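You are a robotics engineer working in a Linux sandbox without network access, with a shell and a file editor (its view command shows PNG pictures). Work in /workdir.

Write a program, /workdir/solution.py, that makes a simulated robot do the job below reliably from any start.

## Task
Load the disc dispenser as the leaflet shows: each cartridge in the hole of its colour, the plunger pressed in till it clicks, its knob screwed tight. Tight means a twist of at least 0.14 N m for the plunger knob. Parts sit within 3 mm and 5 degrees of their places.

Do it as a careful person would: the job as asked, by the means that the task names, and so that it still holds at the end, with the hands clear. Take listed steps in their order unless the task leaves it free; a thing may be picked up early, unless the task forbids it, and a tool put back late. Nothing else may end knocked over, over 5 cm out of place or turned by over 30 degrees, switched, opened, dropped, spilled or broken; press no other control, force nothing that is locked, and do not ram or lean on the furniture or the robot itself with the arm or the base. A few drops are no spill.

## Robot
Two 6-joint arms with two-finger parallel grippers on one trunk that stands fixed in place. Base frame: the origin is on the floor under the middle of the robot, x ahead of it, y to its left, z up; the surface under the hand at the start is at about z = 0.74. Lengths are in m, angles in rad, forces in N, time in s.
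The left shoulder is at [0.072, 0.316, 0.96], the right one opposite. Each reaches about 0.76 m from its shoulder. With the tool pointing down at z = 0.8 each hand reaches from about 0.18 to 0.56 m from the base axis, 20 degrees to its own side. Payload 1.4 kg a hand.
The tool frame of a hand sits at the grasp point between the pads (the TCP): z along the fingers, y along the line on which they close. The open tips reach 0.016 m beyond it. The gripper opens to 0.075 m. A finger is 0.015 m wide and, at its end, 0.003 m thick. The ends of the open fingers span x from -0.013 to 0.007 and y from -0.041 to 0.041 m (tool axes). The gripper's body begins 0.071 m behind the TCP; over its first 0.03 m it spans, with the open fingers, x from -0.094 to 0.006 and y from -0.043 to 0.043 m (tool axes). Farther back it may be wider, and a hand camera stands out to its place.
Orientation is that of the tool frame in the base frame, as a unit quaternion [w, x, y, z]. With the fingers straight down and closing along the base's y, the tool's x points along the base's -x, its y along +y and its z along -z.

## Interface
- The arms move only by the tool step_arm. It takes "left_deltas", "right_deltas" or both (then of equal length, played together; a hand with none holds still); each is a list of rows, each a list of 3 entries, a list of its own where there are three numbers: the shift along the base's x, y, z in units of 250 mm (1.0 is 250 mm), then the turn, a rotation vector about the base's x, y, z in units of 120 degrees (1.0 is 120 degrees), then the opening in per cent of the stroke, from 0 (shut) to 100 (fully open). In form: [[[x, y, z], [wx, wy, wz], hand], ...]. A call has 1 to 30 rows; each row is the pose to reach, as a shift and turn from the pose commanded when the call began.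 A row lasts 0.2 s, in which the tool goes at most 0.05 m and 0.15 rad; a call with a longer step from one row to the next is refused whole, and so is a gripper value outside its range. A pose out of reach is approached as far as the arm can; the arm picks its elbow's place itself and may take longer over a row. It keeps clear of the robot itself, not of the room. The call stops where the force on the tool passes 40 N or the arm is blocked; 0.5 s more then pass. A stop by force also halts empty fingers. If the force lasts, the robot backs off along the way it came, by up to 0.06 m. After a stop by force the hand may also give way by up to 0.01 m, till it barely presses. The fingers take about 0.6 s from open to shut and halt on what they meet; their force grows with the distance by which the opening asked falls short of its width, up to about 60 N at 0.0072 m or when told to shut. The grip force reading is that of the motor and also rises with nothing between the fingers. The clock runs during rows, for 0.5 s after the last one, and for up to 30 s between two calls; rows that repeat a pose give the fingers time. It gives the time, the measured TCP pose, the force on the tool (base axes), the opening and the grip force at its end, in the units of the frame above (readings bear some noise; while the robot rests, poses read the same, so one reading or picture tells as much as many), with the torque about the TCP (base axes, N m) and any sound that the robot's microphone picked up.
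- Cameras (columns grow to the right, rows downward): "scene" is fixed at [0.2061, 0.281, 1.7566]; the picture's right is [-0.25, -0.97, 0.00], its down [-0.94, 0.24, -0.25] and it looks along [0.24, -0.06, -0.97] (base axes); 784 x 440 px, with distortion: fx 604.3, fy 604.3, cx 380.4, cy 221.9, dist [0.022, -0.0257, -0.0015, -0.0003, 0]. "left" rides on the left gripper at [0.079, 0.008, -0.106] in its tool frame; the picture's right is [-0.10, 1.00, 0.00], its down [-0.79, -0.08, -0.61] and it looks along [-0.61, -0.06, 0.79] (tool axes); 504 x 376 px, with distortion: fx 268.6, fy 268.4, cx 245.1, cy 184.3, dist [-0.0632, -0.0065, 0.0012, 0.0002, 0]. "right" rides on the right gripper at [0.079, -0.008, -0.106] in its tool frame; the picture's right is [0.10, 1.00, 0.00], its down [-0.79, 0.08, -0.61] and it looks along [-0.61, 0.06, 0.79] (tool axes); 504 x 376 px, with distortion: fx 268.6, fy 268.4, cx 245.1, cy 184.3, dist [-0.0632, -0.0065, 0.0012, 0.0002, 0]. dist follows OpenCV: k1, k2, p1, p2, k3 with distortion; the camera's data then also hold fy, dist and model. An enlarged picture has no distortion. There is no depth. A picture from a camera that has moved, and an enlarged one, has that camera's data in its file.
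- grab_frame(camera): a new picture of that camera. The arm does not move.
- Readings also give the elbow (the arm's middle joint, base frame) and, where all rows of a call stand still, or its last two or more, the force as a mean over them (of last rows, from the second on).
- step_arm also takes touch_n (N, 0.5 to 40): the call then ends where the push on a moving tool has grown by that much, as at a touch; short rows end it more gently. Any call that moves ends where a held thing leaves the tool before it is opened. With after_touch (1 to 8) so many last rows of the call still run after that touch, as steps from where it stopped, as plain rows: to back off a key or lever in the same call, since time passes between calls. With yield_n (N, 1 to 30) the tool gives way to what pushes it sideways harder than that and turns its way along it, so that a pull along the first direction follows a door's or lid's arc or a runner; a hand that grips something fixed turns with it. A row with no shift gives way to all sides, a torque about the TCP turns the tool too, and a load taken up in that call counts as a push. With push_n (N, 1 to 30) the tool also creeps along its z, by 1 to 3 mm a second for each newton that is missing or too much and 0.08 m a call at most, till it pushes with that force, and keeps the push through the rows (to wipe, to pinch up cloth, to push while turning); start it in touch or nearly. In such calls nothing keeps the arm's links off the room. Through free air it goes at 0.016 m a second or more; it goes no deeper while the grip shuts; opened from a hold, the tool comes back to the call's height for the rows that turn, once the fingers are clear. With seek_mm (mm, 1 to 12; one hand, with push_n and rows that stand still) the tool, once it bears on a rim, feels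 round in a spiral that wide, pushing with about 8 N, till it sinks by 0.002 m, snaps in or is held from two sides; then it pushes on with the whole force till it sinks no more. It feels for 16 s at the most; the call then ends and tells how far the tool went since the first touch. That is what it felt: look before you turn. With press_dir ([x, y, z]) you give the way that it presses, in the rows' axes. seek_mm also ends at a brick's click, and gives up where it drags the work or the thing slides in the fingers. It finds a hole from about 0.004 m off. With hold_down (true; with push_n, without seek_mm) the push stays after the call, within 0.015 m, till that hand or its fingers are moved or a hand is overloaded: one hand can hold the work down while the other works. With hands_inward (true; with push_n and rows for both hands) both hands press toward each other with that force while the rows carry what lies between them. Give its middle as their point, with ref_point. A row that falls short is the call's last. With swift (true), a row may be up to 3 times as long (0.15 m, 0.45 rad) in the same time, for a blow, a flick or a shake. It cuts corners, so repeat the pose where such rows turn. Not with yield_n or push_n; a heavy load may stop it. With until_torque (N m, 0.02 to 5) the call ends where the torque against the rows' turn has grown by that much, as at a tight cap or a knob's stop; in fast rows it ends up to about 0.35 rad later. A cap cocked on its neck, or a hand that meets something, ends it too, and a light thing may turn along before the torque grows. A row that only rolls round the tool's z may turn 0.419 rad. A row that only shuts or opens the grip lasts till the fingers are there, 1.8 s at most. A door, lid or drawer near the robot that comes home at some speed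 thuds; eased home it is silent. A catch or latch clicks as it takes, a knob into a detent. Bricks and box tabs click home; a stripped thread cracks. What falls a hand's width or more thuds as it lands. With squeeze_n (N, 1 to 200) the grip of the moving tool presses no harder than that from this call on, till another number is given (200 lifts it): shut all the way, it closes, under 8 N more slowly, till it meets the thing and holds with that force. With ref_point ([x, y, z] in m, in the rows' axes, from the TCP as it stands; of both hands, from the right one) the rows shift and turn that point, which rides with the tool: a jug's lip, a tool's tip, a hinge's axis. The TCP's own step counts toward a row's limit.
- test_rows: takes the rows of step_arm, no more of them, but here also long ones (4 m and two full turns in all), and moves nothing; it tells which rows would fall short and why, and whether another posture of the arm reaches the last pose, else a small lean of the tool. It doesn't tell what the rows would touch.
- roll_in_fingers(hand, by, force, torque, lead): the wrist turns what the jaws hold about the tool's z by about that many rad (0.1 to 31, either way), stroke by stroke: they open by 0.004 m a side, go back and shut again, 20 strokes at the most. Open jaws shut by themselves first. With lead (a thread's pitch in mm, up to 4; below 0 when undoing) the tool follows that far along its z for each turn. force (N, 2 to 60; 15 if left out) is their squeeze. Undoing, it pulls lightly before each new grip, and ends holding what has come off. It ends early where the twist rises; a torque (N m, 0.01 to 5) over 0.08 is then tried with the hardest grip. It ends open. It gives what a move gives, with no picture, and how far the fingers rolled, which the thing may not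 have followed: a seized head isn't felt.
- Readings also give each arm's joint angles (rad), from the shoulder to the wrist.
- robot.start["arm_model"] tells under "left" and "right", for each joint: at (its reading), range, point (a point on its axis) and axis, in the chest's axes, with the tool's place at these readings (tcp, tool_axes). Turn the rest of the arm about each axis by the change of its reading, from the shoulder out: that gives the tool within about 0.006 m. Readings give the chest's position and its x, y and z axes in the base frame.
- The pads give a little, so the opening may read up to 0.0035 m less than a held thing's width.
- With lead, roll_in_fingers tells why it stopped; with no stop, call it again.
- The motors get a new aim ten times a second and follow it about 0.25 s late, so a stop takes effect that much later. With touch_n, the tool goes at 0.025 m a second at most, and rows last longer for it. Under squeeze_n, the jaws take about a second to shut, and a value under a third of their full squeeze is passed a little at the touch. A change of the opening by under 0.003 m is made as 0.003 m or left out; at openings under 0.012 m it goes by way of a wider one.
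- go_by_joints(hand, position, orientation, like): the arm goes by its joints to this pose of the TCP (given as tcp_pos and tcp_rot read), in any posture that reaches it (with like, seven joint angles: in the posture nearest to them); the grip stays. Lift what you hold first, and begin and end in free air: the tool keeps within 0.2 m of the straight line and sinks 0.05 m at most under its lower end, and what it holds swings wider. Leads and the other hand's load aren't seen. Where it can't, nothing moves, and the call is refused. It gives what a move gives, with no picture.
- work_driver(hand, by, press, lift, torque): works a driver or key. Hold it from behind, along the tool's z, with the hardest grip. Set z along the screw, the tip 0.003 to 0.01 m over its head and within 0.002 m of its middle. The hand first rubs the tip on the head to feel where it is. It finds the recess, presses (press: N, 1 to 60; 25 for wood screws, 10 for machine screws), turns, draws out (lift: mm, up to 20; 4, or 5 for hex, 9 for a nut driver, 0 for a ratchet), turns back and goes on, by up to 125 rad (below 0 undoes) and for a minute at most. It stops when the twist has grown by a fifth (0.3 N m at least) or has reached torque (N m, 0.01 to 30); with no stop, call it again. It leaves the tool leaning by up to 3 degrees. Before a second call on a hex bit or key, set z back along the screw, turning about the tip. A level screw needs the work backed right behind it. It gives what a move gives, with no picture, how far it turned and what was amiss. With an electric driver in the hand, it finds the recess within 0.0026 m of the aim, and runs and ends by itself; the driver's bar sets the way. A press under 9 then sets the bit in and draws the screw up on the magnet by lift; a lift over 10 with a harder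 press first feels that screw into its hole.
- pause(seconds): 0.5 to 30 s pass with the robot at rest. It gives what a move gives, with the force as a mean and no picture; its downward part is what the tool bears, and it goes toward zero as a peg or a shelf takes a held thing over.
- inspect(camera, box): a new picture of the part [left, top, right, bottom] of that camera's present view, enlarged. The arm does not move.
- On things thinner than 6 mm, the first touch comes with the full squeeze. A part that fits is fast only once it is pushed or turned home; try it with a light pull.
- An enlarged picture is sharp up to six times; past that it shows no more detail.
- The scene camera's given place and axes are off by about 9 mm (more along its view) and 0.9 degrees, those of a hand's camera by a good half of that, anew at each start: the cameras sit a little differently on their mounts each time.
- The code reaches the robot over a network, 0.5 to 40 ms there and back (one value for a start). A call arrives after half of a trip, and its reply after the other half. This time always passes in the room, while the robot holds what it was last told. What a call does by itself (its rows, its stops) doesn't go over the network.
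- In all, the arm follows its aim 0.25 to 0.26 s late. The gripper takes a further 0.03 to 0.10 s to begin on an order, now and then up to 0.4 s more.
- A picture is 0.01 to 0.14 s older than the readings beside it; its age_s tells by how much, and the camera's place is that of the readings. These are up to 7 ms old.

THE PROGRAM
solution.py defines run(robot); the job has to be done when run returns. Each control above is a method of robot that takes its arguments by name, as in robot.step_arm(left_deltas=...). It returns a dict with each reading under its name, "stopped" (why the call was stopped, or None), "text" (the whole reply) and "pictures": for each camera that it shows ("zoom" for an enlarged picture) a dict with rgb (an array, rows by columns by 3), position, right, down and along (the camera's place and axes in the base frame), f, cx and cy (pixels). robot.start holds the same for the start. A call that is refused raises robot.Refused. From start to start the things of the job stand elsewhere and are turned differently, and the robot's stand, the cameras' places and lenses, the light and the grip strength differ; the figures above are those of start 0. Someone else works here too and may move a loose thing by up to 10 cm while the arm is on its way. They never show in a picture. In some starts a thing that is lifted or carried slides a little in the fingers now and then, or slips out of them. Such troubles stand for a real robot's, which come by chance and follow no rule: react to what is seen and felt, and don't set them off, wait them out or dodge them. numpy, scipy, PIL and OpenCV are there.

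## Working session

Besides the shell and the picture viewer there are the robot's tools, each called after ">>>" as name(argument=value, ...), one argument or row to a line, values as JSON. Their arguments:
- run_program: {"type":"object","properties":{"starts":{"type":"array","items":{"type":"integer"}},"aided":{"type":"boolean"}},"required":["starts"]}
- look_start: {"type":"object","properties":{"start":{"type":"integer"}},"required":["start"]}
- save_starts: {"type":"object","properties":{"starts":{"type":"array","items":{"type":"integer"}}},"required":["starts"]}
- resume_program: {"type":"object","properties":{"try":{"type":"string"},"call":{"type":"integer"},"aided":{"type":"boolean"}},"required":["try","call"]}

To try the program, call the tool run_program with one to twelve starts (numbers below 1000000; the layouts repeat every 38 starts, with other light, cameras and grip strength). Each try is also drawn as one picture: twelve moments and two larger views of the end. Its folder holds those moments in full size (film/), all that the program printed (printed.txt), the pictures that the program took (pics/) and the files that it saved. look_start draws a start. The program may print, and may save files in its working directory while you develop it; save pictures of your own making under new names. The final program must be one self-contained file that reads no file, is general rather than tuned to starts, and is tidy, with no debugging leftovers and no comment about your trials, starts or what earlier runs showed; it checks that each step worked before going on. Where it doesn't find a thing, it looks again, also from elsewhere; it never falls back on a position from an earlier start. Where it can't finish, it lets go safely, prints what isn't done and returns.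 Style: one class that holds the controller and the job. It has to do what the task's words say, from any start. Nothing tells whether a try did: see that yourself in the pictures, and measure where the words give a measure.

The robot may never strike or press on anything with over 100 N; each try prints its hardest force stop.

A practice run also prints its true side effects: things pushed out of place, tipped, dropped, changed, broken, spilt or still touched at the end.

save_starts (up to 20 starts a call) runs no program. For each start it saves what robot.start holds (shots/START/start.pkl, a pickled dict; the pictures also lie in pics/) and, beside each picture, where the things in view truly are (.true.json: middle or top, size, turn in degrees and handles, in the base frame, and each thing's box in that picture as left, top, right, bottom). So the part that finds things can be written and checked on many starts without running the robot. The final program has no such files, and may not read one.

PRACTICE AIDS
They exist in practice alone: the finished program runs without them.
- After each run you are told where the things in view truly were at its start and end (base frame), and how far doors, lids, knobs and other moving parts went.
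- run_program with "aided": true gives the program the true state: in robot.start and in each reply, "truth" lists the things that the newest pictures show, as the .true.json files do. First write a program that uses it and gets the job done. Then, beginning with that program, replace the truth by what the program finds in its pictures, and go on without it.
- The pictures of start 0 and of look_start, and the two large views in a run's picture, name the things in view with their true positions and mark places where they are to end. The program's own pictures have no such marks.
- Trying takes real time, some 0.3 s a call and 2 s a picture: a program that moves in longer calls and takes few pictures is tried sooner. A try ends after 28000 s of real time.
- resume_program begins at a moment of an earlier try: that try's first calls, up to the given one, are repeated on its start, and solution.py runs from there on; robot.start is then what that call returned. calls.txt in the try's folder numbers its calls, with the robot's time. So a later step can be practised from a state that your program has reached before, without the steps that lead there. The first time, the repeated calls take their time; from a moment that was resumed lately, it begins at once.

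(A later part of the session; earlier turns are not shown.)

>>> run_program(
  starts=[0,1,12,18,29,30,5,6,8,9],
)

```text
start 0: the program ran to its end; ended at 827 s after 651 calls; force stops 0; side effects: none; picture: runs/021_start0/film.png
truly, at the start (base frame, m): dispenser body middle [0.419, 0.122, 0.782], turned 61.0 degrees; disc cartridge middle [0.522, 0.318, 0.787], turned -100.0 degrees; disc cartridge middle [0.486, 0.371, 0.787], turned -100.0 degrees; disc cartridge middle [0.514, 0.274, 0.787], turned -100.0 degrees; disc cartridge middle [0.47, 0.282, 0.787], turned -100.0 degrees; disc cartridge middle [0.53, 0.363, 0.787], turned -100.0 degrees; disc cartridge middle [0.478, 0.327, 0.787], turned -100.0 degrees; dispenser plunger middle [0.506, -0.041, 0.803], turned -74.0 degrees; plunger knob middle [0.602, -0.109, 0.755], turned -24.0 degrees; plunger block middle [0.506, -0.041, 0.76], turned -74.0 degrees; cartridge block middle [0.5, 0.322, 0.757], turned -100.0 degrees
truly, at the end (base frame, m): dispenser body middle [0.386, 0.159, 0.782], turned -3.0 degrees; disc cartridge middle [0.416, 0.174, 0.812], turned -172.0 degrees; disc cartridge middle [0.389, 0.192, 0.812], turned 164.0 degrees; disc cartridge middle [0.359, 0.178, 0.812], turned 165.0 degrees; disc cartridge middle [0.356, 0.145, 0.812], turned 143.0 degrees; disc cartridge middle [0.385, 0.126, 0.812], turned 143.0 degrees; disc cartridge middle [0.414, 0.141, 0.812], turned -172.0 degrees; dispenser plunger middle [0.386, 0.159, 0.833], turned -126.0 degrees; plunger knob middle [0.386, 0.159, 0.895], turned -57.0 degrees; cartridge block middle [0.5, 0.322, 0.757], turned -100.0 degrees; rotor bucket middle [0.315, -0.79, 0.773], turned -90.0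 degrees; rotor bucket middle [0.395, -0.79, 0.773], turned -90.0 degrees

start 1: the program ran to its end; ended at 926 s after 667 calls; force stops 0; side effects: none; picture: runs/021_start1/film.png
truly, at the start (base frame, m): dispenser body middle [0.567, -0.06, 0.782], turned 105.0 degrees; disc cartridge middle [0.521, 0.157, 0.787], turned -62.0 degrees; disc cartridge middle [0.46, 0.176, 0.787], turned -62.0 degrees; disc cartridge middle [0.542, 0.118, 0.787], turned -62.0 degrees; disc cartridge middle [0.503, 0.097, 0.787], turned -62.0 degrees; disc cartridge middle [0.5, 0.197, 0.787], turned -62.0 degrees; disc cartridge middle [0.481, 0.136, 0.787], turned -62.0 degrees; dispenser plunger middle [0.48, -0.231, 0.803], turned -62.0 degrees; plunger knob middle [0.561, -0.188, 0.755], turned 33.0 degrees; plunger block middle [0.48, -0.231, 0.76], turned -62.0 degrees
truly, at the end (base frame, m): dispenser body middle [0.565, -0.062, 0.782], turned 100.0 degrees; disc cartridge middle [0.544, -0.036, 0.812], turned -83.0 degrees; disc cartridge middle [0.533, -0.067, 0.812], turned -91.0 degrees; disc cartridge middle [0.554, -0.092, 0.812], turned -86.0 degrees; disc cartridge middle [0.586, -0.086, 0.812], turned -77.0 degrees; disc cartridge middle [0.598, -0.056, 0.812], turned -61.0 degrees; disc cartridge middle [0.577, -0.031, 0.812], turned -86.0 degrees; dispenser plunger middle [0.565, -0.062, 0.833], turned -51.0 degrees; plunger knob middle [0.565, -0.062, 0.895], turned 61.0 degrees; plunger block middle [0.48, -0.231, 0.76], turned -62.0 degrees

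start 12: the program ran to its end; ended at 900 s after 659 calls; force stops 0; side effects: none; picture: runs/021_start12/film.png
truly, at the start (base frame, m): dispenser body middle [0.511, -0.01, 0.782], turned 164.0 degrees; disc cartridge middle [0.474, 0.168, 0.787], turned -117.0 degrees; disc cartridge middle [0.453, 0.228, 0.787], turned -117.0 degrees; disc cartridge middle [0.453, 0.128, 0.787], turned -117.0 degrees; disc cartridge middle [0.413, 0.148, 0.787], turned -117.0 degrees; disc cartridge middle [0.494, 0.208, 0.787], turned -117.0 degrees; disc cartridge middle [0.433, 0.188, 0.787], turned -117.0 degrees; dispenser plunger middle [0.58, -0.182, 0.803], turned -72.0 degrees; plunger knob middle [0.637, 0.086, 0.755], turned -65.0 degrees; cartridge block middle [0.453, 0.178, 0.757], turned -117.0 degrees; plunger block middle [0.58, -0.182, 0.76], turned -72.0 degrees
truly, at the end (base frame, m): dispenser body middle [0.512, -0.007, 0.782], turned 159.0 degrees; disc cartridge middle [0.48, -0.013, 0.812], turned -150.0 degrees; disc cartridge middle [0.5, -0.039, 0.812], turned -139.0 degrees; disc cartridge middle [0.533, -0.033, 0.812], turned -114.0 degrees; disc cartridge middle [0.545, -0.002, 0.812], turned -121.0 degrees; disc cartridge middle [0.524, 0.023, 0.812], turned -131.0 degrees; disc cartridge middle [0.49, 0.018, 0.812], turned -139.0 degrees; dispenser plunger middle [0.512, -0.007, 0.833], turned -58.0 degrees; plunger knob middle [0.512, -0.007, 0.895], turned -65.0 degrees; cartridge block middle [0.453, 0.178, 0.757], turned -117.0 degrees

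start 18: the program ran to its end; ended at 892 s after 704 calls; force stops 0; side effects: none; picture: runs/021_start18/film.png
truly, at the start (base frame, m): dispenser body middle [0.548, 0.102, 0.782], turned 33.0 degrees; disc cartridge middle [0.519, 0.333, 0.787], turned -95.0 degrees; disc cartridge middle [0.478, 0.382, 0.787], turned -95.0 degrees; disc cartridge middle [0.515, 0.288, 0.787], turned -95.0 degrees; disc cartridge middle [0.47, 0.292, 0.787], turned -95.0 degrees; disc cartridge middle [0.523, 0.378, 0.787], turned -95.0 degrees; disc cartridge middle [0.474, 0.337, 0.787], turned -95.0 degrees; dispenser plunger middle [0.567, -0.036, 0.803], turned -70.0 degrees; plunger knob middle [0.685, -0.105, 0.755], turned 84.0 degrees; cartridge block middle [0.496, 0.335, 0.757], turned -95.0 degrees
truly, at the end (base frame, m): dispenser body middle [0.542, 0.108, 0.782], turned 17.0 degrees; disc cartridge middle [0.564, 0.132, 0.812], turned -145.0 degrees; disc cartridge middle [0.532, 0.14, 0.812], turned -143.0 degrees; disc cartridge middle [0.509, 0.115, 0.812], turned -113.0 degrees; disc cartridge middle [0.519, 0.084, 0.812], turned -135.0 degrees; disc cartridge middle [0.552, 0.077, 0.812], turned -153.0 degrees; disc cartridge middle [0.574, 0.101, 0.812], turned -138.0 degrees; dispenser plunger middle [0.542, 0.108, 0.833], turned -76.0 degrees; plunger knob middle [0.542, 0.108, 0.895], turned 90.0 degrees; cartridge block middle [0.496, 0.335, 0.757], turned -95.0 degrees; rotor bucket middle [0.365, -0.79, 0.773], turned -90.0 degrees

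start 29: the program ran to its end; ended at 972 s after 694 calls; force stops 0; side effects: none; picture: runs/021_start29/film.png
truly, at the start (base frame, m): dispenser body middle [0.577, -0.018, 0.782], turned 16.0 degrees; disc cartridge middle [0.585, 0.241, 0.787], turned -105.0 degrees; disc cartridge middle [0.553, 0.296, 0.787], turned -105.0 degrees; disc cartridge middle [0.574, 0.197, 0.787], turned -105.0 degrees; disc cartridge middle [0.53, 0.209, 0.787], turned -105.0 degrees; disc cartridge middle [0.597, 0.284, 0.787], turned -105.0 degrees; disc cartridge middle [0.542, 0.252, 0.787], turned -105.0 degrees; dispenser plunger middle [0.456, -0.128, 0.803], turned -86.0 degrees; plunger knob middle [0.451, -0.281, 0.755], turned -56.0 degrees; plunger block middle [0.456, -0.128, 0.76], turned -86.0 degrees; cartridge block middle [0.564, 0.246, 0.757], turned -105.0 degrees
truly, at the end (base frame, m): dispenser body middle [0.574, -0.02, 0.782], turned 9.0 degrees; disc cartridge middle [0.6, 0.0, 0.812], turned -115.0 degrees; disc cartridge middle [0.569, 0.012, 0.812], turned -140.0 degrees; disc cartridge middle [0.544, -0.008, 0.812], turned -115.0 degrees; disc cartridge middle [0.548, -0.041, 0.812], turned -157.0 degrees; disc cartridge middle [0.579, -0.053, 0.812], turned -134.0 degrees; disc cartridge middle [0.605, -0.032, 0.812], turned -100.0 degrees; dispenser plunger middle [0.574, -0.02, 0.833], turned -77.0 degrees; plunger knob middle [0.574, -0.02, 0.895], turned -33.0 degrees; cartridge block middle [0.564, 0.246, 0.757], turned -105.0 degrees

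start 30: the program ran to its end; ended at 941 s after 731 calls; force stops 0; side effects: none; picture: runs/021_start30/film.png
truly, at the start (base frame, m): dispenser body middle [0.574, 0.092, 0.782], turned -96.0 degrees; disc cartridge middle [0.487, 0.272, 0.787], turned -63.0 degrees; disc cartridge middle [0.426, 0.292, 0.787], turned -63.0 degrees; disc cartridge middle [0.507, 0.232, 0.787], turned -63.0 degrees; disc cartridge middle [0.467, 0.212, 0.787], turned -63.0 degrees; disc cartridge middle [0.467, 0.313, 0.787], turned -63.0 degrees; disc cartridge middle [0.447, 0.252, 0.787], turned -63.0 degrees; dispenser plunger middle [0.434, 0.017, 0.803], turned -111.0 degrees; plunger knob middle [0.605, -0.277, 0.755], turned -75.0 degrees; plunger block middle [0.434, 0.017, 0.76], turned -111.0 degrees; cartridge block middle [0.467, 0.262, 0.757], turned -63.0 degrees
truly, at the end (base frame, m): dispenser body middle [0.568, 0.088, 0.782], turned -105.0 degrees; disc cartridge middle [0.577, 0.056, 0.812], turned -92.0 degrees; disc cartridge middle [0.601, 0.08, 0.812], turned -53.0 degrees; disc cartridge middle [0.591, 0.112, 0.812], turned -92.0 degrees; disc cartridge middle [0.559, 0.12, 0.812], turned -95.0 degrees; disc cartridge middle [0.536, 0.096, 0.812], turned -97.0 degrees; disc cartridge middle [0.546, 0.065, 0.812], turned -90.0 degrees; dispenser plunger middle [0.568, 0.088, 0.833], turned -104.0 degrees; plunger knob middle [0.568, 0.088, 0.895], turned -41.0 degrees; cartridge block middle [0.467, 0.262, 0.757], turned -63.0 degrees

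start 5: the program ran to its end; ended at 811 s after 617 calls; force stops 0; side effects: none; picture: runs/021_start5/film.png
truly, at the start (base frame, m): dispenser body middle [0.421, 0.041, 0.782], turned -67.0 degrees; disc cartridge middle [0.509, 0.217, 0.787], turned -87.0 degrees; disc cartridge middle [0.461, 0.259, 0.787], turned -87.0 degrees; disc cartridge middle [0.511, 0.172, 0.787], turned -87.0 degrees; disc cartridge middle [0.466, 0.169, 0.787], turned -87.0 degrees; disc cartridge middle [0.506, 0.261, 0.787], turned -87.0 degrees; disc cartridge middle [0.464, 0.214, 0.787], turned -87.0 degrees; dispenser plunger middle [0.45, -0.097, 0.803], turned -83.0 degrees; plunger knob middle [0.483, -0.244, 0.755], turned -2.0 degrees; cartridge block middle [0.486, 0.215, 0.757], turned -87.0 degrees; plunger block middle [0.45, -0.097, 0.76], turned -83.0 degrees
truly, at the end (base frame, m): dispenser body middle [0.425, 0.047, 0.782], turned -76.0 degrees; disc cartridge middle [0.448, 0.024, 0.812], turned -142.0 degrees; disc cartridge middle [0.457, 0.056, 0.812], turned -141.0 degrees; disc cartridge middle [0.433, 0.079, 0.812], turned -112.0 degrees; disc cartridge middle [0.402, 0.071, 0.812], turned -94.0 degrees; disc cartridge middle [0.392, 0.039, 0.812], turned -131.0 degrees; disc cartridge middle [0.416, 0.016, 0.812], turned -133.0 degrees; dispenser plunger middle [0.425, 0.047, 0.833], turned -82.0 degrees; plunger knob middle [0.425, 0.047, 0.895], turned 24.0 degrees; cartridge block middle [0.486, 0.215, 0.757], turned -87.0 degrees

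start 6: the program ran to its end; ended at 800 s after 590 calls; force stops 0; side effects: none; picture: runs/021_start6/film.png
truly, at the start (base frame, m): dispenser body middle [0.45, -0.039, 0.782], turned -178.0 degrees; disc cartridge middle [0.507, 0.201, 0.787], turned -57.0 degrees; disc cartridge middle [0.445, 0.214, 0.787], turned -57.0 degrees; disc cartridge middle [0.532, 0.163, 0.787], turned -57.0 degrees; disc cartridge middle [0.494, 0.139, 0.787], turned -57.0 degrees; disc cartridge middle [0.483, 0.239, 0.787], turned -57.0 degrees; disc cartridge middle [0.469, 0.177, 0.787], turned -57.0 degrees; dispenser plunger middle [0.59, -0.115, 0.803], turned -121.0 degrees; plunger knob middle [0.446, -0.173, 0.755], turned -155.0 degrees; plunger block middle [0.59, -0.115, 0.76], turned -121.0 degrees; cartridge block middle [0.488, 0.189, 0.757], turned -57.0 degrees
truly, at the end (base frame, m): dispenser body middle [0.448, -0.037, 0.782], turned 175.0 degrees; disc cartridge middle [0.418, -0.051, 0.812], turned -97.0 degrees; disc cartridge middle [0.445, -0.07, 0.812], turned -96.0 degrees; disc cartridge middle [0.475, -0.056, 0.812], turned -79.0 degrees; disc cartridge middle [0.478, -0.023, 0.812], turned -92.0 degrees; disc cartridge middle [0.451, -0.004, 0.812], turned -105.0 degrees; disc cartridge middle [0.421, -0.018, 0.812], turned -100.0 degrees; dispenser plunger middle [0.448, -0.037, 0.833], turned -116.0 degrees; plunger knob middle [0.448, -0.037, 0.895], turned -146.0 degrees; cartridge block middle [0.488, 0.189, 0.757], turned -57.0 degrees

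start 8: the program ran to its end; ended at 915 s after 648 calls; force stops 0; side effects: none; picture: runs/021_start8/film.png
truly, at the start (base frame, m): dispenser body middle [0.539, -0.075, 0.782], turned -26.0 degrees; disc cartridge middle [0.51, 0.148, 0.787], turned -120.0 degrees; disc cartridge middle [0.494, 0.21, 0.787], turned -120.0 degrees; disc cartridge middle [0.487, 0.109, 0.787], turned -120.0 degrees; disc cartridge middle [0.448, 0.132, 0.787], turned -120.0 degrees; disc cartridge middle [0.533, 0.187, 0.787], turned -120.0 degrees; disc cartridge middle [0.471, 0.171, 0.787], turned -120.0 degrees; dispenser plunger middle [0.544, -0.235, 0.803], turned -83.0 degrees; plunger knob middle [0.316, -0.124, 0.755], turned -115.0 degrees; cartridge block middle [0.491, 0.16, 0.757], turned -120.0 degrees; plunger block middle [0.544, -0.235, 0.76], turned -83.0 degrees
truly, at the end (base frame, m): dispenser body middle [0.54, -0.079, 0.782], turned -30.0 degrees; disc cartridge middle [0.573, -0.079, 0.812], turned -137.0 degrees; disc cartridge middle [0.557, -0.051, 0.812], turned -119.0 degrees; disc cartridge middle [0.524, -0.051, 0.812], turned -140.0 degrees; disc cartridge middle [0.507, -0.08, 0.812], turned -132.0 degrees; disc cartridge middle [0.524, -0.108, 0.812], turned -152.0 degrees; disc cartridge middle [0.557, -0.108, 0.812], turned -143.0 degrees; dispenser plunger middle [0.54, -0.079, 0.833], turned -70.0 degrees; plunger knob middle [0.54, -0.079, 0.895], turned -119.0 degrees; plunger block middle [0.544, -0.235, 0.76], turned -83.0 degrees

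start 9: the program ran to its end; ended at 829 s after 628 calls; force stops 0; side effects: none; picture: runs/021_start9/film.png
truly, at the start (base frame, m): dispenser body middle [0.406, -0.077, 0.782], turned -81.0 degrees; disc cartridge middle [0.557, 0.29, 0.787], turned -116.0 degrees; disc cartridge middle [0.536, 0.35, 0.787], turned -116.0 degrees; disc cartridge middle [0.538, 0.25, 0.787], turned -116.0 degrees; disc cartridge middle [0.497, 0.269, 0.787], turned -116.0 degrees; disc cartridge middle [0.577, 0.331, 0.787], turned -116.0 degrees; disc cartridge middle [0.517, 0.31, 0.787], turned -116.0 degrees; dispenser plunger middle [0.524, -0.085, 0.803], turned -89.0 degrees; plunger knob middle [0.559, 0.081, 0.755], turned -110.0 degrees; plunger block middle [0.524, -0.085, 0.76], turned -89.0 degrees; cartridge block middle [0.537, 0.3, 0.757], turned -116.0 degrees
truly, at the end (base frame, m): dispenser body middle [0.405, -0.076, 0.782], turned -87.0 degrees; disc cartridge middle [0.423, -0.104, 0.812], turned -149.0 degrees; disc cartridge middle [0.438, -0.074, 0.812], turned -153.0 degrees; disc cartridge middle [0.42, -0.046, 0.812], turned -159.0 degrees; disc cartridge middle [0.387, -0.048, 0.812], turned -146.0 degrees; disc cartridge middle [0.372, -0.078, 0.812], turned -177.0 degrees; disc cartridge middle [0.39, -0.105, 0.812], turned 176.0 degrees; dispenser plunger middle [0.405, -0.076, 0.833], turned -88.0 degrees; plunger knob middle [0.405, -0.076, 0.895], turned -112.0 degrees; cartridge block middle [0.537, 0.3, 0.757], turned -116.0 degrees
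```

```bash
cd /workdir; for s in 0 18; do echo == $s; grep -v REPLY runs/021_start$s/say.txt | sed -n '/knob plan/,$p' | grep -v trim | cut -c1-170; done
```

```text
== 0
 383 knob plan 4.1 right 35
 405   gripped 0 [-1.3 -0.5  0.2] 0.039
 411   lifted top [-6.4  0.1 -4.6] lean [1.8 0.3] #440
 420   over top [-6.4  0.1 -4.7] lean [ 0.  -0.2] #446
 436   dived 0.3 8.0 [-0.3 -0.1  5.8] top [-6.   0.1 -4.5] lean [-0.1 -0.4] #470
 442   placed 5.6
 442 strokes left 2.6 15.0
 465   gripped 2 [-0.3 -0.3  2.6] 0.0389
 465   body [0.4099 0.1267 0.8254] 90.9
 488   stroke [0.07, 0.03, 0.07, 0.05, 0.1, 0.07, 0.07, 0.09, 0.04, 0.02, 0.04] call 474
 503   gripped 1 [-2.7  0.9  0.2] 0.0386
 503   body [0.4096 0.132  0.826 ] 86.5
 526   stroke [0.04, 0.05, 0.05, 0.11, 0.06, 0.15, 0.07, 0.09, 0.08, 0.08, 0.03] call 494
 541   gripped 1 [-1.8  2.2  0.2] 0.0389
 541   body [0.4082 0.1358 0.8259] 81.1
 564   stroke [0.06, 0.08, 0.08, 0.08, 0.06, 0.13, 0.11, 0.12, 0.1, 0.08, 0.05] call 514
 579   gripped 1 [-1.1  1.5 -0.7] 0.0386
 579   body [0.4073 0.1389 0.8255] 77.8
 602   stroke [0.07, 0.12, 0.11, 0.05, 0.07, 0.02, 0.08, 0.13, 0.11, 0.03, 0.01] call 534
 617   gripped 1 [-1.6  1.1  0.4] 0.0387
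 617   body [0.4058 0.1412 0.8262] 73.3
 640   stroke [0.06, -0.01, 0.09, 0.08, 0.03, 0.04, 0.09, 0.04, 0.08, 0.08, 0.09] call 554
 656   gripped 1 [-1.2 -1.5  1. ] 0.0386
 656   body [0.4038 0.1436 0.8257] 69.0
 678   stroke [0.03, 0.06, 0.09, 0.06, 0.06, 0.05, 0.09, 0.11, 0.11, 0.08, 0.04] call 574
 694   gripped 1 [ 1.  -0.4  0.8] 0.0389
 694   body [0.4028 0.1457 0.8256] 66.2
 716   stroke [0.07, 0.1, 0.1, 0.06, 0.04, 0.1, 0.11, 0.07, 0.12, 0.07, 0.06] call 594
 730   gripped 0 [-1.7  0.6 -1.1] 0.0386
 730   body [0.401  0.1458 0.8248] 63.4
 753   stroke [0.09, 0.03, 0.09, 0.03, 0.12, 0.06, 0.07, 0.08, 0.06, 0.11, 0.04] call 612
 766   gripped 0 [-1.1  1.6 -0.8] 0.0387
 766   body [0.4011 0.1474 0.8255] 61.3
 789   stroke [0.03, 0.09, 0.09, 0.08, 0.08, 0.07, 0.04, 0.08, 0.03, 0.11, 0.05] call 630
 802   gripped 0 [-1.1  1.2 -0.1] 0.0386
 802   body [0.4005 0.1486 0.8255] 59.3
 818   tight [0.08, 0.09, 0.15, 0.13, 0.14, 0.19, 0.25]
 823   placed 0.6
 827 end real 1180 cpu 43 {'left': (array([  8.,  -8.,  28., -13., -14.,  -6.]), array([10., 21., 15., 16., 26., 11.])), 'right': (array([-1., -1., -4., -2.,  1.,  3.]), 
== 18
 404 knob plan 1000.6 left 30
 404   MISHAP the knob part is out of reach call 427
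 417     wide #436
 417 knob plan 9.8 right 50
 431   gripped 0 [-1.8  1.2 -0.8] 0.0389
 437   lifted top [-7.7 -0.2 -3. ] lean [-1.1 -0.6] #449
 444   over top [-7.7 -0.3 -2.9] lean [ 0.1 -0. ] #452
 453   dived 0.3 8.0 [0.2 0.  7.2] top [-7.6 -0.2 -2.7] lean [0.5 0.3] #467
 459   placed 5.2
 459 strokes left 2.0 40.0
 486   gripped 3 [-3.   0.5 -7.8] 0.0386
 486   body [0.5378 0.1005 0.8263] 63.5
 505   stroke [0.11, 0.09, 0.11, 0.08, 0.1, 0.04, 0.08, 0.07, 0.05] call 495
 519   gripped 1 [-0.3 -1.3 -0. ] 0.0389
 519   body [0.5369 0.0977 0.8267] 62.8
 538   stroke [0.05, 0.08, 0.1, 0.06, 0.05, 0.06, 0.1, 0.09, 0.06] call 513
 554   gripped 2 [ 1.4 -1.   0.8] 0.0386
 554   body [0.5371 0.0979 0.8271] 62.6
 573   stroke [0.1, 0.11, 0.13, 0.08, 0.06, 0.07, 0.11, 0.08, 0.07] call 533
 587   gripped 1 [-0.7  1.2  0.7] 0.0386
 587   body [0.5374 0.0994 0.8274] 62.3
 606   stroke [0.08, 0.04, 0.02, 0.07, 0.1, 0.12, 0.12, 0.04, 0.09] call 551
 618   gripped 0 [-0.1 -0.2 -2.2] 0.0389
 618   body [0.5375 0.0998 0.8263] 62.1
 637   stroke [0.09, 0.09, 0.05, 0.09, 0.09, 0.08, 0.08, 0.06, 0.04] call 567
 649   gripped 0 [ 0.5 -0.8  1.3] 0.0389
 649   body [0.5369 0.0984 0.8271] 61.9
 668   stroke [0.09, 0.1, 0.08, 0.08, 0.06, 0.11, 0.07, 0.09, 0.08] call 583
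 680   gripped 0 [ 1.   1.7 -0. ] 0.0389
 680   body [0.538  0.1021 0.8264] 61.8
 699   stroke [0.09, 0.07, 0.09, 0.1, 0.09, 0.07, 0.06, 0.12, 0.06] call 599
 713   gripped 1 [0.5 0.3 1.4] 0.0386
 713   body [0.5373 0.099  0.8269] 61.2
 732   stroke [0.14, 0.06, 0.13, 0.06, 0.1, 0.06, 0.06, 0.07, 0.09] call 617
 744   gripped 0 [-0.8  0.3 -0.7] 0.0386
 744   body [0.5381 0.1013 0.827 ] 61.1
 763   stroke [0.09, 0.07, 0.11, 0.06, 0.1, 0.1, 0.1, 0.09, 0.08] call 633
 777   gripped 1 [0.2 0.5 0.7] 0.0389
 777   body [0.5373 0.0997 0.8265] 61.0
 796   stroke [0.08, 0.05, 0.12, 0.09, 0.06, 0.07, 0.02, 0.1, 0.05] call 651
 808   gripped 0 [-0.4  0.6 -0.4] 0.0389
 808   body [0.5377 0.1018 0.826 ] 60.8
 827   stroke [0.07, 0.11, 0.06, 0.15, 0.07, 0.11, 0.06, 0.05, 0.07] call 667
 841   gripped 1 [-0.1 -0.4 -0.5] 0.0389
 841   body [0.5373 0.1003 0.8257] 60.3
 860   stroke [0.06, 0.09, 0.1, 0.1, 0.07, 0.12, 0.08, 0.05, 0.07] call 685
 872   gripped 0 [-0.3 -0.3 -0.4] 0.0383
 872   body [0.5369 0.1005 0.8256] 60.0
 882   tight [0.14, 0.28, 0.35, 0.49]
 887   placed 0.7
 892 end real 1313 cpu 43 {'left': (array([ 2.,  2., -0.,  5., -6., -4.]), array([ 7., 26., 11., 15., 17., 12.])), 'right': (array([-0., -0., -8., -5., -2., -0.]), array(
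```

```bash
cd /workdir; for d in runs/021_start*; do echo == $d; grep "MISHAP\|FAILED\|AGAIN\| cal \|pressed\|tight\|REPLY" $d/say.txt | cut -c1-190; grep placed $d/say.txt | awk '{printf "%s ", $3}'; echo "dives $(grep -c dived $d/say.txt) trims $(grep -c trim $d/say.txt)"; done
```

```text
== runs/021_start0
  30 cal left 5 [-0.  -0.2  0.5  2.4  1.5  0.4] [ 0.1 -0.  -0.1] [ 0.12 -0.49  0.  ] res 1.8 0.64 elbow [1.58, 1.23, 2.4, 1.25, 1.67]
  52 cal right 5 [ 0.   0.2 -0.  -2.9 -5.4 -1.6] [ 0.1 -0.  -0.2] [-0.22 -0.36  0.02] res 1.6 0.68 elbow [1.04, 1.02, 1.99, 1.0, 0.99]
 374     REPLY 392 {'stopped': 'stopped in row 5 (left hand): the arm was blocked; the commanded pose is now the measured one', 'heard': 'snap'}
 378   pressed 21 snap
 818   tight [0.08, 0.09, 0.15, 0.13, 0.14, 0.19, 0.25]
-0.5 -0.4 -0.2 -0.5 -0.0 -0.2 0.2 5.6 0.6 dives 8 trims 23
== runs/021_start1
  25 cal right 5 [ 0.  -0.2  0.1 -2.8  0.8 -0.7] [ 0.1 -0.1 -0.1] [ 0.12 -0.34  0.04] res 0.8 0.37 elbow [1.02, 1.03, 1.91, 1.14, 0.99]
  48 cal left 5 [-0.   0.1  0.4 -0.4 -1.  -1.5] [ 0.1  0.  -0.1] [-0.16 -0.31  0.  ] res 1.7 0.68 elbow [1.11, 1.02, 1.63, 1.1, 1.01]
 406     REPLY 379 {'stopped': 'stopped in row 5 (right hand): the arm was blocked; the commanded pose is now the measured one'}
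 411     REPLY 381 {'stopped': 'stopped in row 8 (right hand): the arm was blocked; the commanded pose is now the measured one', 'heard': 'snap'}
 416   pressed 18 snap
 916   tight [0.2, 0.28, 0.43]
-0.1 0.0 -0.0 -0.1 -0.3 -0.1 0.0 5.7 0.5 dives 10 trims 21
== runs/021_start12
  29 cal right 5 [-0.   0.2  0.4  2.4  0.3  2.6] [ 0.1 -0.   0.1] [-0.13 -0.17 -0.01] res 1.2 0.52 elbow [1.0, 1.03, 1.98, 0.97, 1.03]
  52 cal left 5 [-0.  -0.2  0.4  0.8  1.4  3.4] [ 0.1 -0.  -0.1] [-0.09  1.14 -0.02] res 0.8 0.36 elbow [1.01, 1.06, 1.94, 1.07, 1.03]
 374     REPLY 368 {'heard': 'snap'}
 375   pressed 15 snap
 888   tight [0.11, 0.04, 0.06, 0.06, 0.16, 0.27, 0.39]
-0.1 -0.2 -0.1 -0.3 0.0 -0.1 0.1 5.6 0.4 dives 9 trims 25
== runs/021_start18
  27 cal left 5 [-0.   0.1  0.6  2.4 -0.8 -0.9] [ 0.1 -0.1  0. ] [0.15 0.56 0.06] res 1.3 0.55 elbow [0.98, 1.05, 2.0, 0.98, 0.98]
  49 cal right 5 [-0.   0.2  0.1 -1.4 -0.3  2.2] [ 0.1 -0.1 -0. ] [ 0.06 -0.22  0.03] res 1.3 0.53 elbow [1.0, 1.05, 1.59, 1.2, 1.09]
 384     REPLY 417 {'stopped': 'stopped in row 5 (left hand): the arm was blocked; the commanded pose is now the measured one'}
 389     REPLY 419 {'stopped': 'stopped in row 8 (left hand): the arm was blocked; the commanded pose is now the measured one'}
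 394     REPLY 421 {'stopped': 'stopped in row 8 (left hand): the arm was blocked; the commanded pose is now the measured one', 'heard': 'snap'}
 399   pressed 21 snap
 404   MISHAP the knob part is out of reach call 427
 882   tight [0.14, 0.28, 0.35, 0.49]
-0.3 -0.3 -0.3 -0.2 -0.2 -0.3 -0.1 5.2 0.7 dives 8 trims 25
== runs/021_start29
  28 cal right 5 [ 0.   0.1  0.2  0.8  0.2 -0.3] [ 0.1 -0.  -0.1] [-0.14  0.1   0.02] res 1.4 0.64 elbow [1.06, 1.1, 1.76, 1.06, 1.09]
  52 cal left 5 [ 0.   0.2  0.2  3.2  0.6 -1. ] [ 0.1  0.  -0.1] [-0.06  0.06 -0.02] res 1.5 0.48 elbow [1.01, 1.01, 1.61, 1.09, 0.98]
 391     REPLY 374 {'stopped': 'stopped in row 5 (left hand): the arm was blocked; the commanded pose is now the measured one'}
 395     REPLY 376 {'stopped': 'stopped in row 7 (left hand): the arm was blocked; the commanded pose is now the measured one'}
 400     REPLY 378 {'stopped': 'stopped in row 8 (left hand): the arm was blocked; the commanded pose is now the measured one', 'heard': 'snap'}
 406   pressed 18 snap
 961   tight [0.32, 0.37]
-0.1 -0.1 -0.1 -0.3 -0.0 -0.1 0.0 5.6 0.8 dives 10 trims 23
== runs/021_start30
  29 cal left 5 [ 0.   0.1  0.1  0.8  1.3 -1.1] [ 0.1 -0.1 -0.1] [ 0.03 -0.02  0.04] res 0.8 0.44 elbow [0.96, 0.96, 1.91, 1.04, 1.04]
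  51 cal right 5 [ 0.   0.4  0.4  1.2  1.4 -2.3] [ 0.1 -0.  -0.1] [ 0.03 -0.3   0.02] res 2.5 0.81 elbow [1.09, 1.03, 1.43, 0.97, 1.1]
 398     REPLY 430 {'heard': 'snap'}
 400   pressed 15 snap
 931   tight [0.32]
-0.1 -0.1 0.0 0.0 -0.0 -0.1 -0.0 5.6 0.6 dives 9 trims 31
== runs/021_start5
  32 cal right 5 [-0.   0.  -0.4 -3.1 -1.5  4.6] [ 0.  -0.  -0.1] [ 0.35  0.44 -0.  ] res 1.6 0.59 elbow [1.26, 1.0, 2.2, 0.96, 1.13]
  58 cal left 5 [-0.  -0.2  0.3 -0.7  1.9  2.1] [ 0.1  0.  -0.1] [ 0.06  0.29 -0.02] res 1.8 0.75 elbow [1.33, 0.98, 2.33, 1.07, 1.57]
 354     REPLY 346 {'heard': 'snap'}
 356   pressed 18 snap
 366   MISHAP the knob part is not where it was call 354
 380   MISHAP the knob part is not where it was call 369
 800   tight [0.08, 0.09, 0.1, 0.07, 0.1, 0.08, 0.05, 0.05, 0.16, 0.3, 0.21]
-0.2 -0.3 -0.2 -0.1 -0.1 0.0 0.2 5.7 0.6 dives 8 trims 17
== runs/021_start6
  28 cal right 5 [-0.  -0.1  0.6  0.4 -1.   4.3] [0.1 0.  0. ] [ 0.33  0.46 -0.03] res 1.6 0.73 elbow [1.34, 1.07, 2.26, 1.03, 1.28]
  56 cal left 5 [-0.   0.1  0.1 -2.  -0.3 -2.5] [ 0.1 -0.  -0.1] [-0.2  -0.04  0.04] res 1.3 0.57 elbow [0.98, 1.0, 2.1, 1.03, 1.09]
 375     REPLY 352 {'heard': 'snap'}
 377   pressed 18 snap
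 788   tight [0.1, 0.04, 0.09, 0.1, 0.08, 0.09, 0.12, 0.09, 0.21, 0.3, 0.58]
0.1 -0.3 -0.3 -0.4 -0.1 -0.1 0.2 5.4 0.5 dives 8 trims 18
== runs/021_start8
  30 cal right 5 [ 0.  -0.   0.1 -0.6 -0.6 -2.9] [ 0.1 -0.1 -0.1] [-0.07  0.09  0.06] res 0.7 0.35 elbow [0.99, 1.03, 2.04, 0.99, 0.97]
  55 cal left 5 [-0.   0.3  0.2  0.8 -0.4  1.2] [ 0.1 -0.  -0. ] [-0.05 -0.14 -0.  ] res 2.4 0.71 elbow [1.09, 1.16, 1.69, 0.95, 1.03]
 417     REPLY 376 {'heard': 'snap'}
 418   pressed 18 snap
 905   tight [0.14, 0.23]
-0.0 -0.1 -0.1 -0.1 -0.0 0.1 -0.1 5.4 0.6 dives 9 trims 21
== runs/021_start9
  30 cal right 5 [ 0.  -0.5  0.7 -1.1 -2.9  0.5] [ 0.1 -0.  -0.1] [ 0.55 -0.19  0.01] res 1.9 0.68 elbow [1.68, 1.33, 2.42, 1.25, 1.62]
  54 cal left 5 [-0.   0.4  0.6  2.1  0.5 -3.2] [ 0.2  0.  -0.1] [0.23 0.35 0.01] res 1.6 0.66 elbow [1.0, 1.02, 2.05, 1.03, 1.0]
 407     REPLY 388 {'heard': 'snap'}
 409   pressed 18 snap
 819   tight [0.02, 0.08, 0.09, 0.06, 0.11, 0.05, 0.06, 0.08, 0.2, 0.26, 0.59]
-0.3 -0.1 -0.2 -0.2 -0.1 0.0 0.1 5.5 0.6 dives 10 trims 31
```

```bash
cd /workdir && wc -l src/*.py && cat src/a.py && cat build.sh && cat src/dev.py
```

```text
  121 src/a.py
  213 src/b.py
  853 src/c.py
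   37 src/dev.py
 1224 total
from collections import namedtuple
from contextlib import suppress
from itertools import chain, product

import cv2
import numpy as np
from scipy.ndimage import gaussian_filter1d
from scipy.optimize import least_squares
from scipy.spatial.transform import Rotation

UP = np.array([0.0, 0.0, 1.0])
DOWN = np.diag([-1.0, 1.0, -1.0])
SIDE = {"left": 1, "right": -1}
STROKE = 0.075
TABLE, TOP = 0.740, 0.825
HUES = {"red": 0, "orange": 21, "yellow": 47, "green": 135, "knob": 189, "blue": 219, "purple": 276}
LABEL = {name: i for i, name in enumerate(HUES)}
RINGS = ["red", "yellow", "green", "blue", "orange", "purple"]
ORDER = ["green", "yellow", "red", "purple", "orange", "blue", "plunger", "knob"]
Shape = namedtuple("Shape", "length radius hold opening squeeze standing seat mouth")
SHAPES = {colour: Shape(0.084, 0.007, 0.008, 0.028, 35, 0.829, 0.029, 0.055) for colour in RINGS}
SHAPES["plunger"] = Shape(0.116, 0.011, 0.022, 0.036, 55, 0.861, 0.066, 0.050)
SHAPES["knob"] = Shape(0.031, 0.0202, 0.012, 0.060, 35, 0.771, 0.086, 0.011)
PAD = np.array([-0.002, 0.0, 0.004])
TIP = np.array([0.005, 0.0, 0.0158])
CLEAR = 0.94
LEAD = 0.00125
TIGHT = 0.36
LOOKOUTS = [(0.48, 0.22), (0.5, 0.0), (0.5, -0.22), (0.62, -0.1), (0.34, -0.1), (0.34, 0.15), (0.62, 0.2), (0.6, -0.36), (0.4, -0.42),
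            (0.45, 0.42)]
STIFFNESS = np.array([80.0, 80.0, 80.0, 10.0, 10.0, 10.0])
JOINT_LOW = np.array([-2.0, -1.2, 0.8, -1.47, -1.42, -1.98])
JOINT_HIGH = np.array([2.0, 1.95, 2.9, 1.47, 1.42, 1.98])


def turn(vector):
    return Rotation.from_rotvec(vector).as_matrix()


def rotvec(matrix):
    return Rotation.from_matrix(matrix).as_rotvec()


def about(axis, angle):
    c, s = np.cos(angle), np.sin(angle)
    i, j = (axis + 1) % 3, (axis + 2) % 3
    matrix = np.eye(3)
    matrix[i, i], matrix[i, j], matrix[j, i], matrix[j, j] = c, -s, s, c
    return matrix


def attitude(yaw, pitch):
    return about(2, yaw) @ about(1, -pitch) @ DOWN


def shoulder(hand):
    return np.array([0.06, 0.3 * SIDE[hand], 0.96])


def forward(hand, q):
    plane, hang = about(2, q[0]), about(1, q[1] + q[2] + q[3] - np.pi)
    wrist = (np.array([0.02, 0, 0]) + about(1, q[1]) @ [0, 0, 0.264]
             + about(1, q[1] + q[2] - np.pi / 2) @ [0.245, 0, 0.06] + hang @ [0, 0, -0.074])
    R = plane @ hang @ about(0, q[4]) @ about(2, q[5]) @ DOWN
    return shoulder(hand) + plane @ wrist + R @ [0.044, 0, 0.1663], R


def inverse(hand, p, R):
    """Joint angles for a tool pose. The elbow stays bent, as the arm is unsteady when stretched out."""
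    wrist = p - R @ [0.044, 0, 0.1663] - shoulder(hand)
    yaw = np.arctan2(wrist[1], wrist[0])
    M = about(2, -yaw) @ R @ DOWN
    hang, lean, roll = np.arctan2(M[0, 2], M[2, 2]), -np.arcsin(M[1, 2]), np.arctan2(M[1, 0], M[1, 1])
    r, z = np.hypot(*wrist[:2]) - 0.02 + 0.074 * np.sin(hang), wrist[2] + 0.074 * np.cos(hang)
    upper, fore = 0.264, np.hypot(0.245, 0.06)
    bend = np.arccos(np.clip((r * r + z * z - upper ** 2 - fore ** 2) / (2 * upper * fore), -1, 0.88))
    lift = np.arctan2(r, z) - np.arctan2(fore * np.sin(bend), upper + fore * np.cos(bend))
    elbow = bend + np.arctan2(0.06, 0.245)
    return np.array([yaw, lift, elbow, hang + np.pi - lift - elbow, lean, roll])


def jacobian(hand, q, point):
    """How a point that rides with the tool, and the tool's turn, follow each joint."""
    p, R = forward(hand, q)
    local = R.T @ (point - p)
    moved = [forward(hand, q + 1e-5 * e) for e in np.eye(6)]
    return np.array([np.r_[p1 + R1 @ local - point, rotvec(R1 @ R.T)] for p1, R1 in moved]).T / 1e-5


def project(pic, points):
    local = (np.asarray(points) - pic["p"]) @ pic["R"]
    return local[..., :2] / np.maximum(local[..., 2:], 1e-3) * pic["f"] + pic["centre"]


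def ray(pic, uv):
    flat = (np.asarray(uv, float) - pic["centre"]) / pic["f"]
    return np.concatenate([flat, np.ones_like(flat[..., :1])], -1) @ pic["R"].T


def classify(image):
    hsv = cv2.cvtColor(np.ascontiguousarray(image, np.float32), cv2.COLOR_RGB2HSV)
    apart = np.abs((np.arange(361)[:, None] - np.array(list(HUES.values())) + 180) % 360 - 180)
    table = np.where(apart.min(1) < 25, apart.argmin(1), -1)
    label = table[hsv[..., 0].astype(int)]
    vividness = np.minimum(hsv[..., 1] / 0.27, hsv[..., 1] * hsv[..., 2] / 16)
    return np.where(vividness > np.where(label == LABEL["knob"], 0.6, 1), label, -1)


def develop(raw, p, R):
    image = cv2.GaussianBlur(raw["rgb"].astype(np.float32), (0, 0), 0.7)
    pixels = image[::4, ::4].reshape(-1, 3)
    grey = pixels[(pixels.min(1) > 0.8 * pixels.max(1)) & (pixels.min(1) > 40)]
    if len(grey):
        image /= np.median(grey / grey.mean(1, keepdims=True), 0)
    return {"image": image, "label": classify(image), "p": p, "R": R, "f": raw["f"],
            "centre": np.array([raw["cx"], raw["cy"]])}


def sample(image, uv, outside=np.nan, how=cv2.INTER_LINEAR):
    uv = np.ascontiguousarray(uv, np.float32)
    return cv2.remap(image, uv, None, how, borderValue=(outside,) * 3)
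cat src/a.py src/b.py src/c.py src/dev.py > solution.py; python3 -c "import ast;ast.parse(open('solution.py').read())"


import pickle, time
np.set_printoptions(precision=4, suppress=True, linewidth=170)
class Tap:
    def __init__(self, robot, say):
        self.r, self.start, self.Refused, self.n, self.say = robot, robot.start, robot.Refused, 0, say
    def __getattr__(self, name):
        def call(**kw):
            r = getattr(self.r, name)(**kw); self.n += 1
            if name != 'inspect':
                with open('texts.txt', 'a') as f: f.write('## %d %s %s\n%s\n' % (self.n, name, {k: (len(v) if k.endswith('deltas') else v) for k, v in kw.items()}, r['text']))
            odd = {k: v for k, v in r.items() if v and not k.startswith(('left', 'right', 'chest', 'clock', 'text', 'pictures', 'truth')) and 'times' not in k and not k.startswith(('stops so far', 'stopped in'))}
            if odd: self.say('    REPLY', self.n, odd)
            return r
        return call
class Dev(Loader):
    def __init__(self, robot):
        self.count = 0
        super().__init__(Tap(robot, self.say))
    def say(self, *a):
        with open('say.txt', 'a') as f: print('%4.0f' % self.state['clock'], *a, file=f)
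    def dump(self, e, pic):
        e.update(jpg=cv2.imencode('.jpg', np.clip(pic['image'], 0, 255).astype(np.uint8), [1, 92])[1], tool=self.tool(), width=self.width(), held=self.held, call=self.robot.n, hand=self.hand, **{k: pic[k] for k in ('p', 'R', 'f', 'centre')})
        with open('log.pkl', 'ab') as f: pickle.dump(e, f)
        self.count += 1
    def note(self, name, pic, result, outline):
        p, R, q = result
        self.dump(dict(tag='%s %.2f t%.0f' % (name, q, self.state['clock']), name=name, uv=outline_lines(pic, p, R, outline)[0].astype(np.float32), pose=(p, R), q=q), pic)
    def wide(self, pic):
        self.dump(dict(tag='wide t%.0f' % self.state['clock'], name='wide', uv=np.zeros((0, 2))), pic); self.say('    wide #%d' % (self.count - 1))
    def lean(self):
        p, R = self.held_pose()
        return 'top %s lean %s #%d' % ((self.held[1] * 1000).round(1), np.degrees(R[:2, 2]).round(1), self.count - 1)
def run(robot):
    t = time.time(); x = Dev(robot); x.load()
    x.say('end', 'real %.0f cpu %.0f' % (time.time() - t, time.process_time()), {h: ((x.bias[h] * 1000).round(), (x.drag[h] * 1000).round()) for h in SIDE})
```

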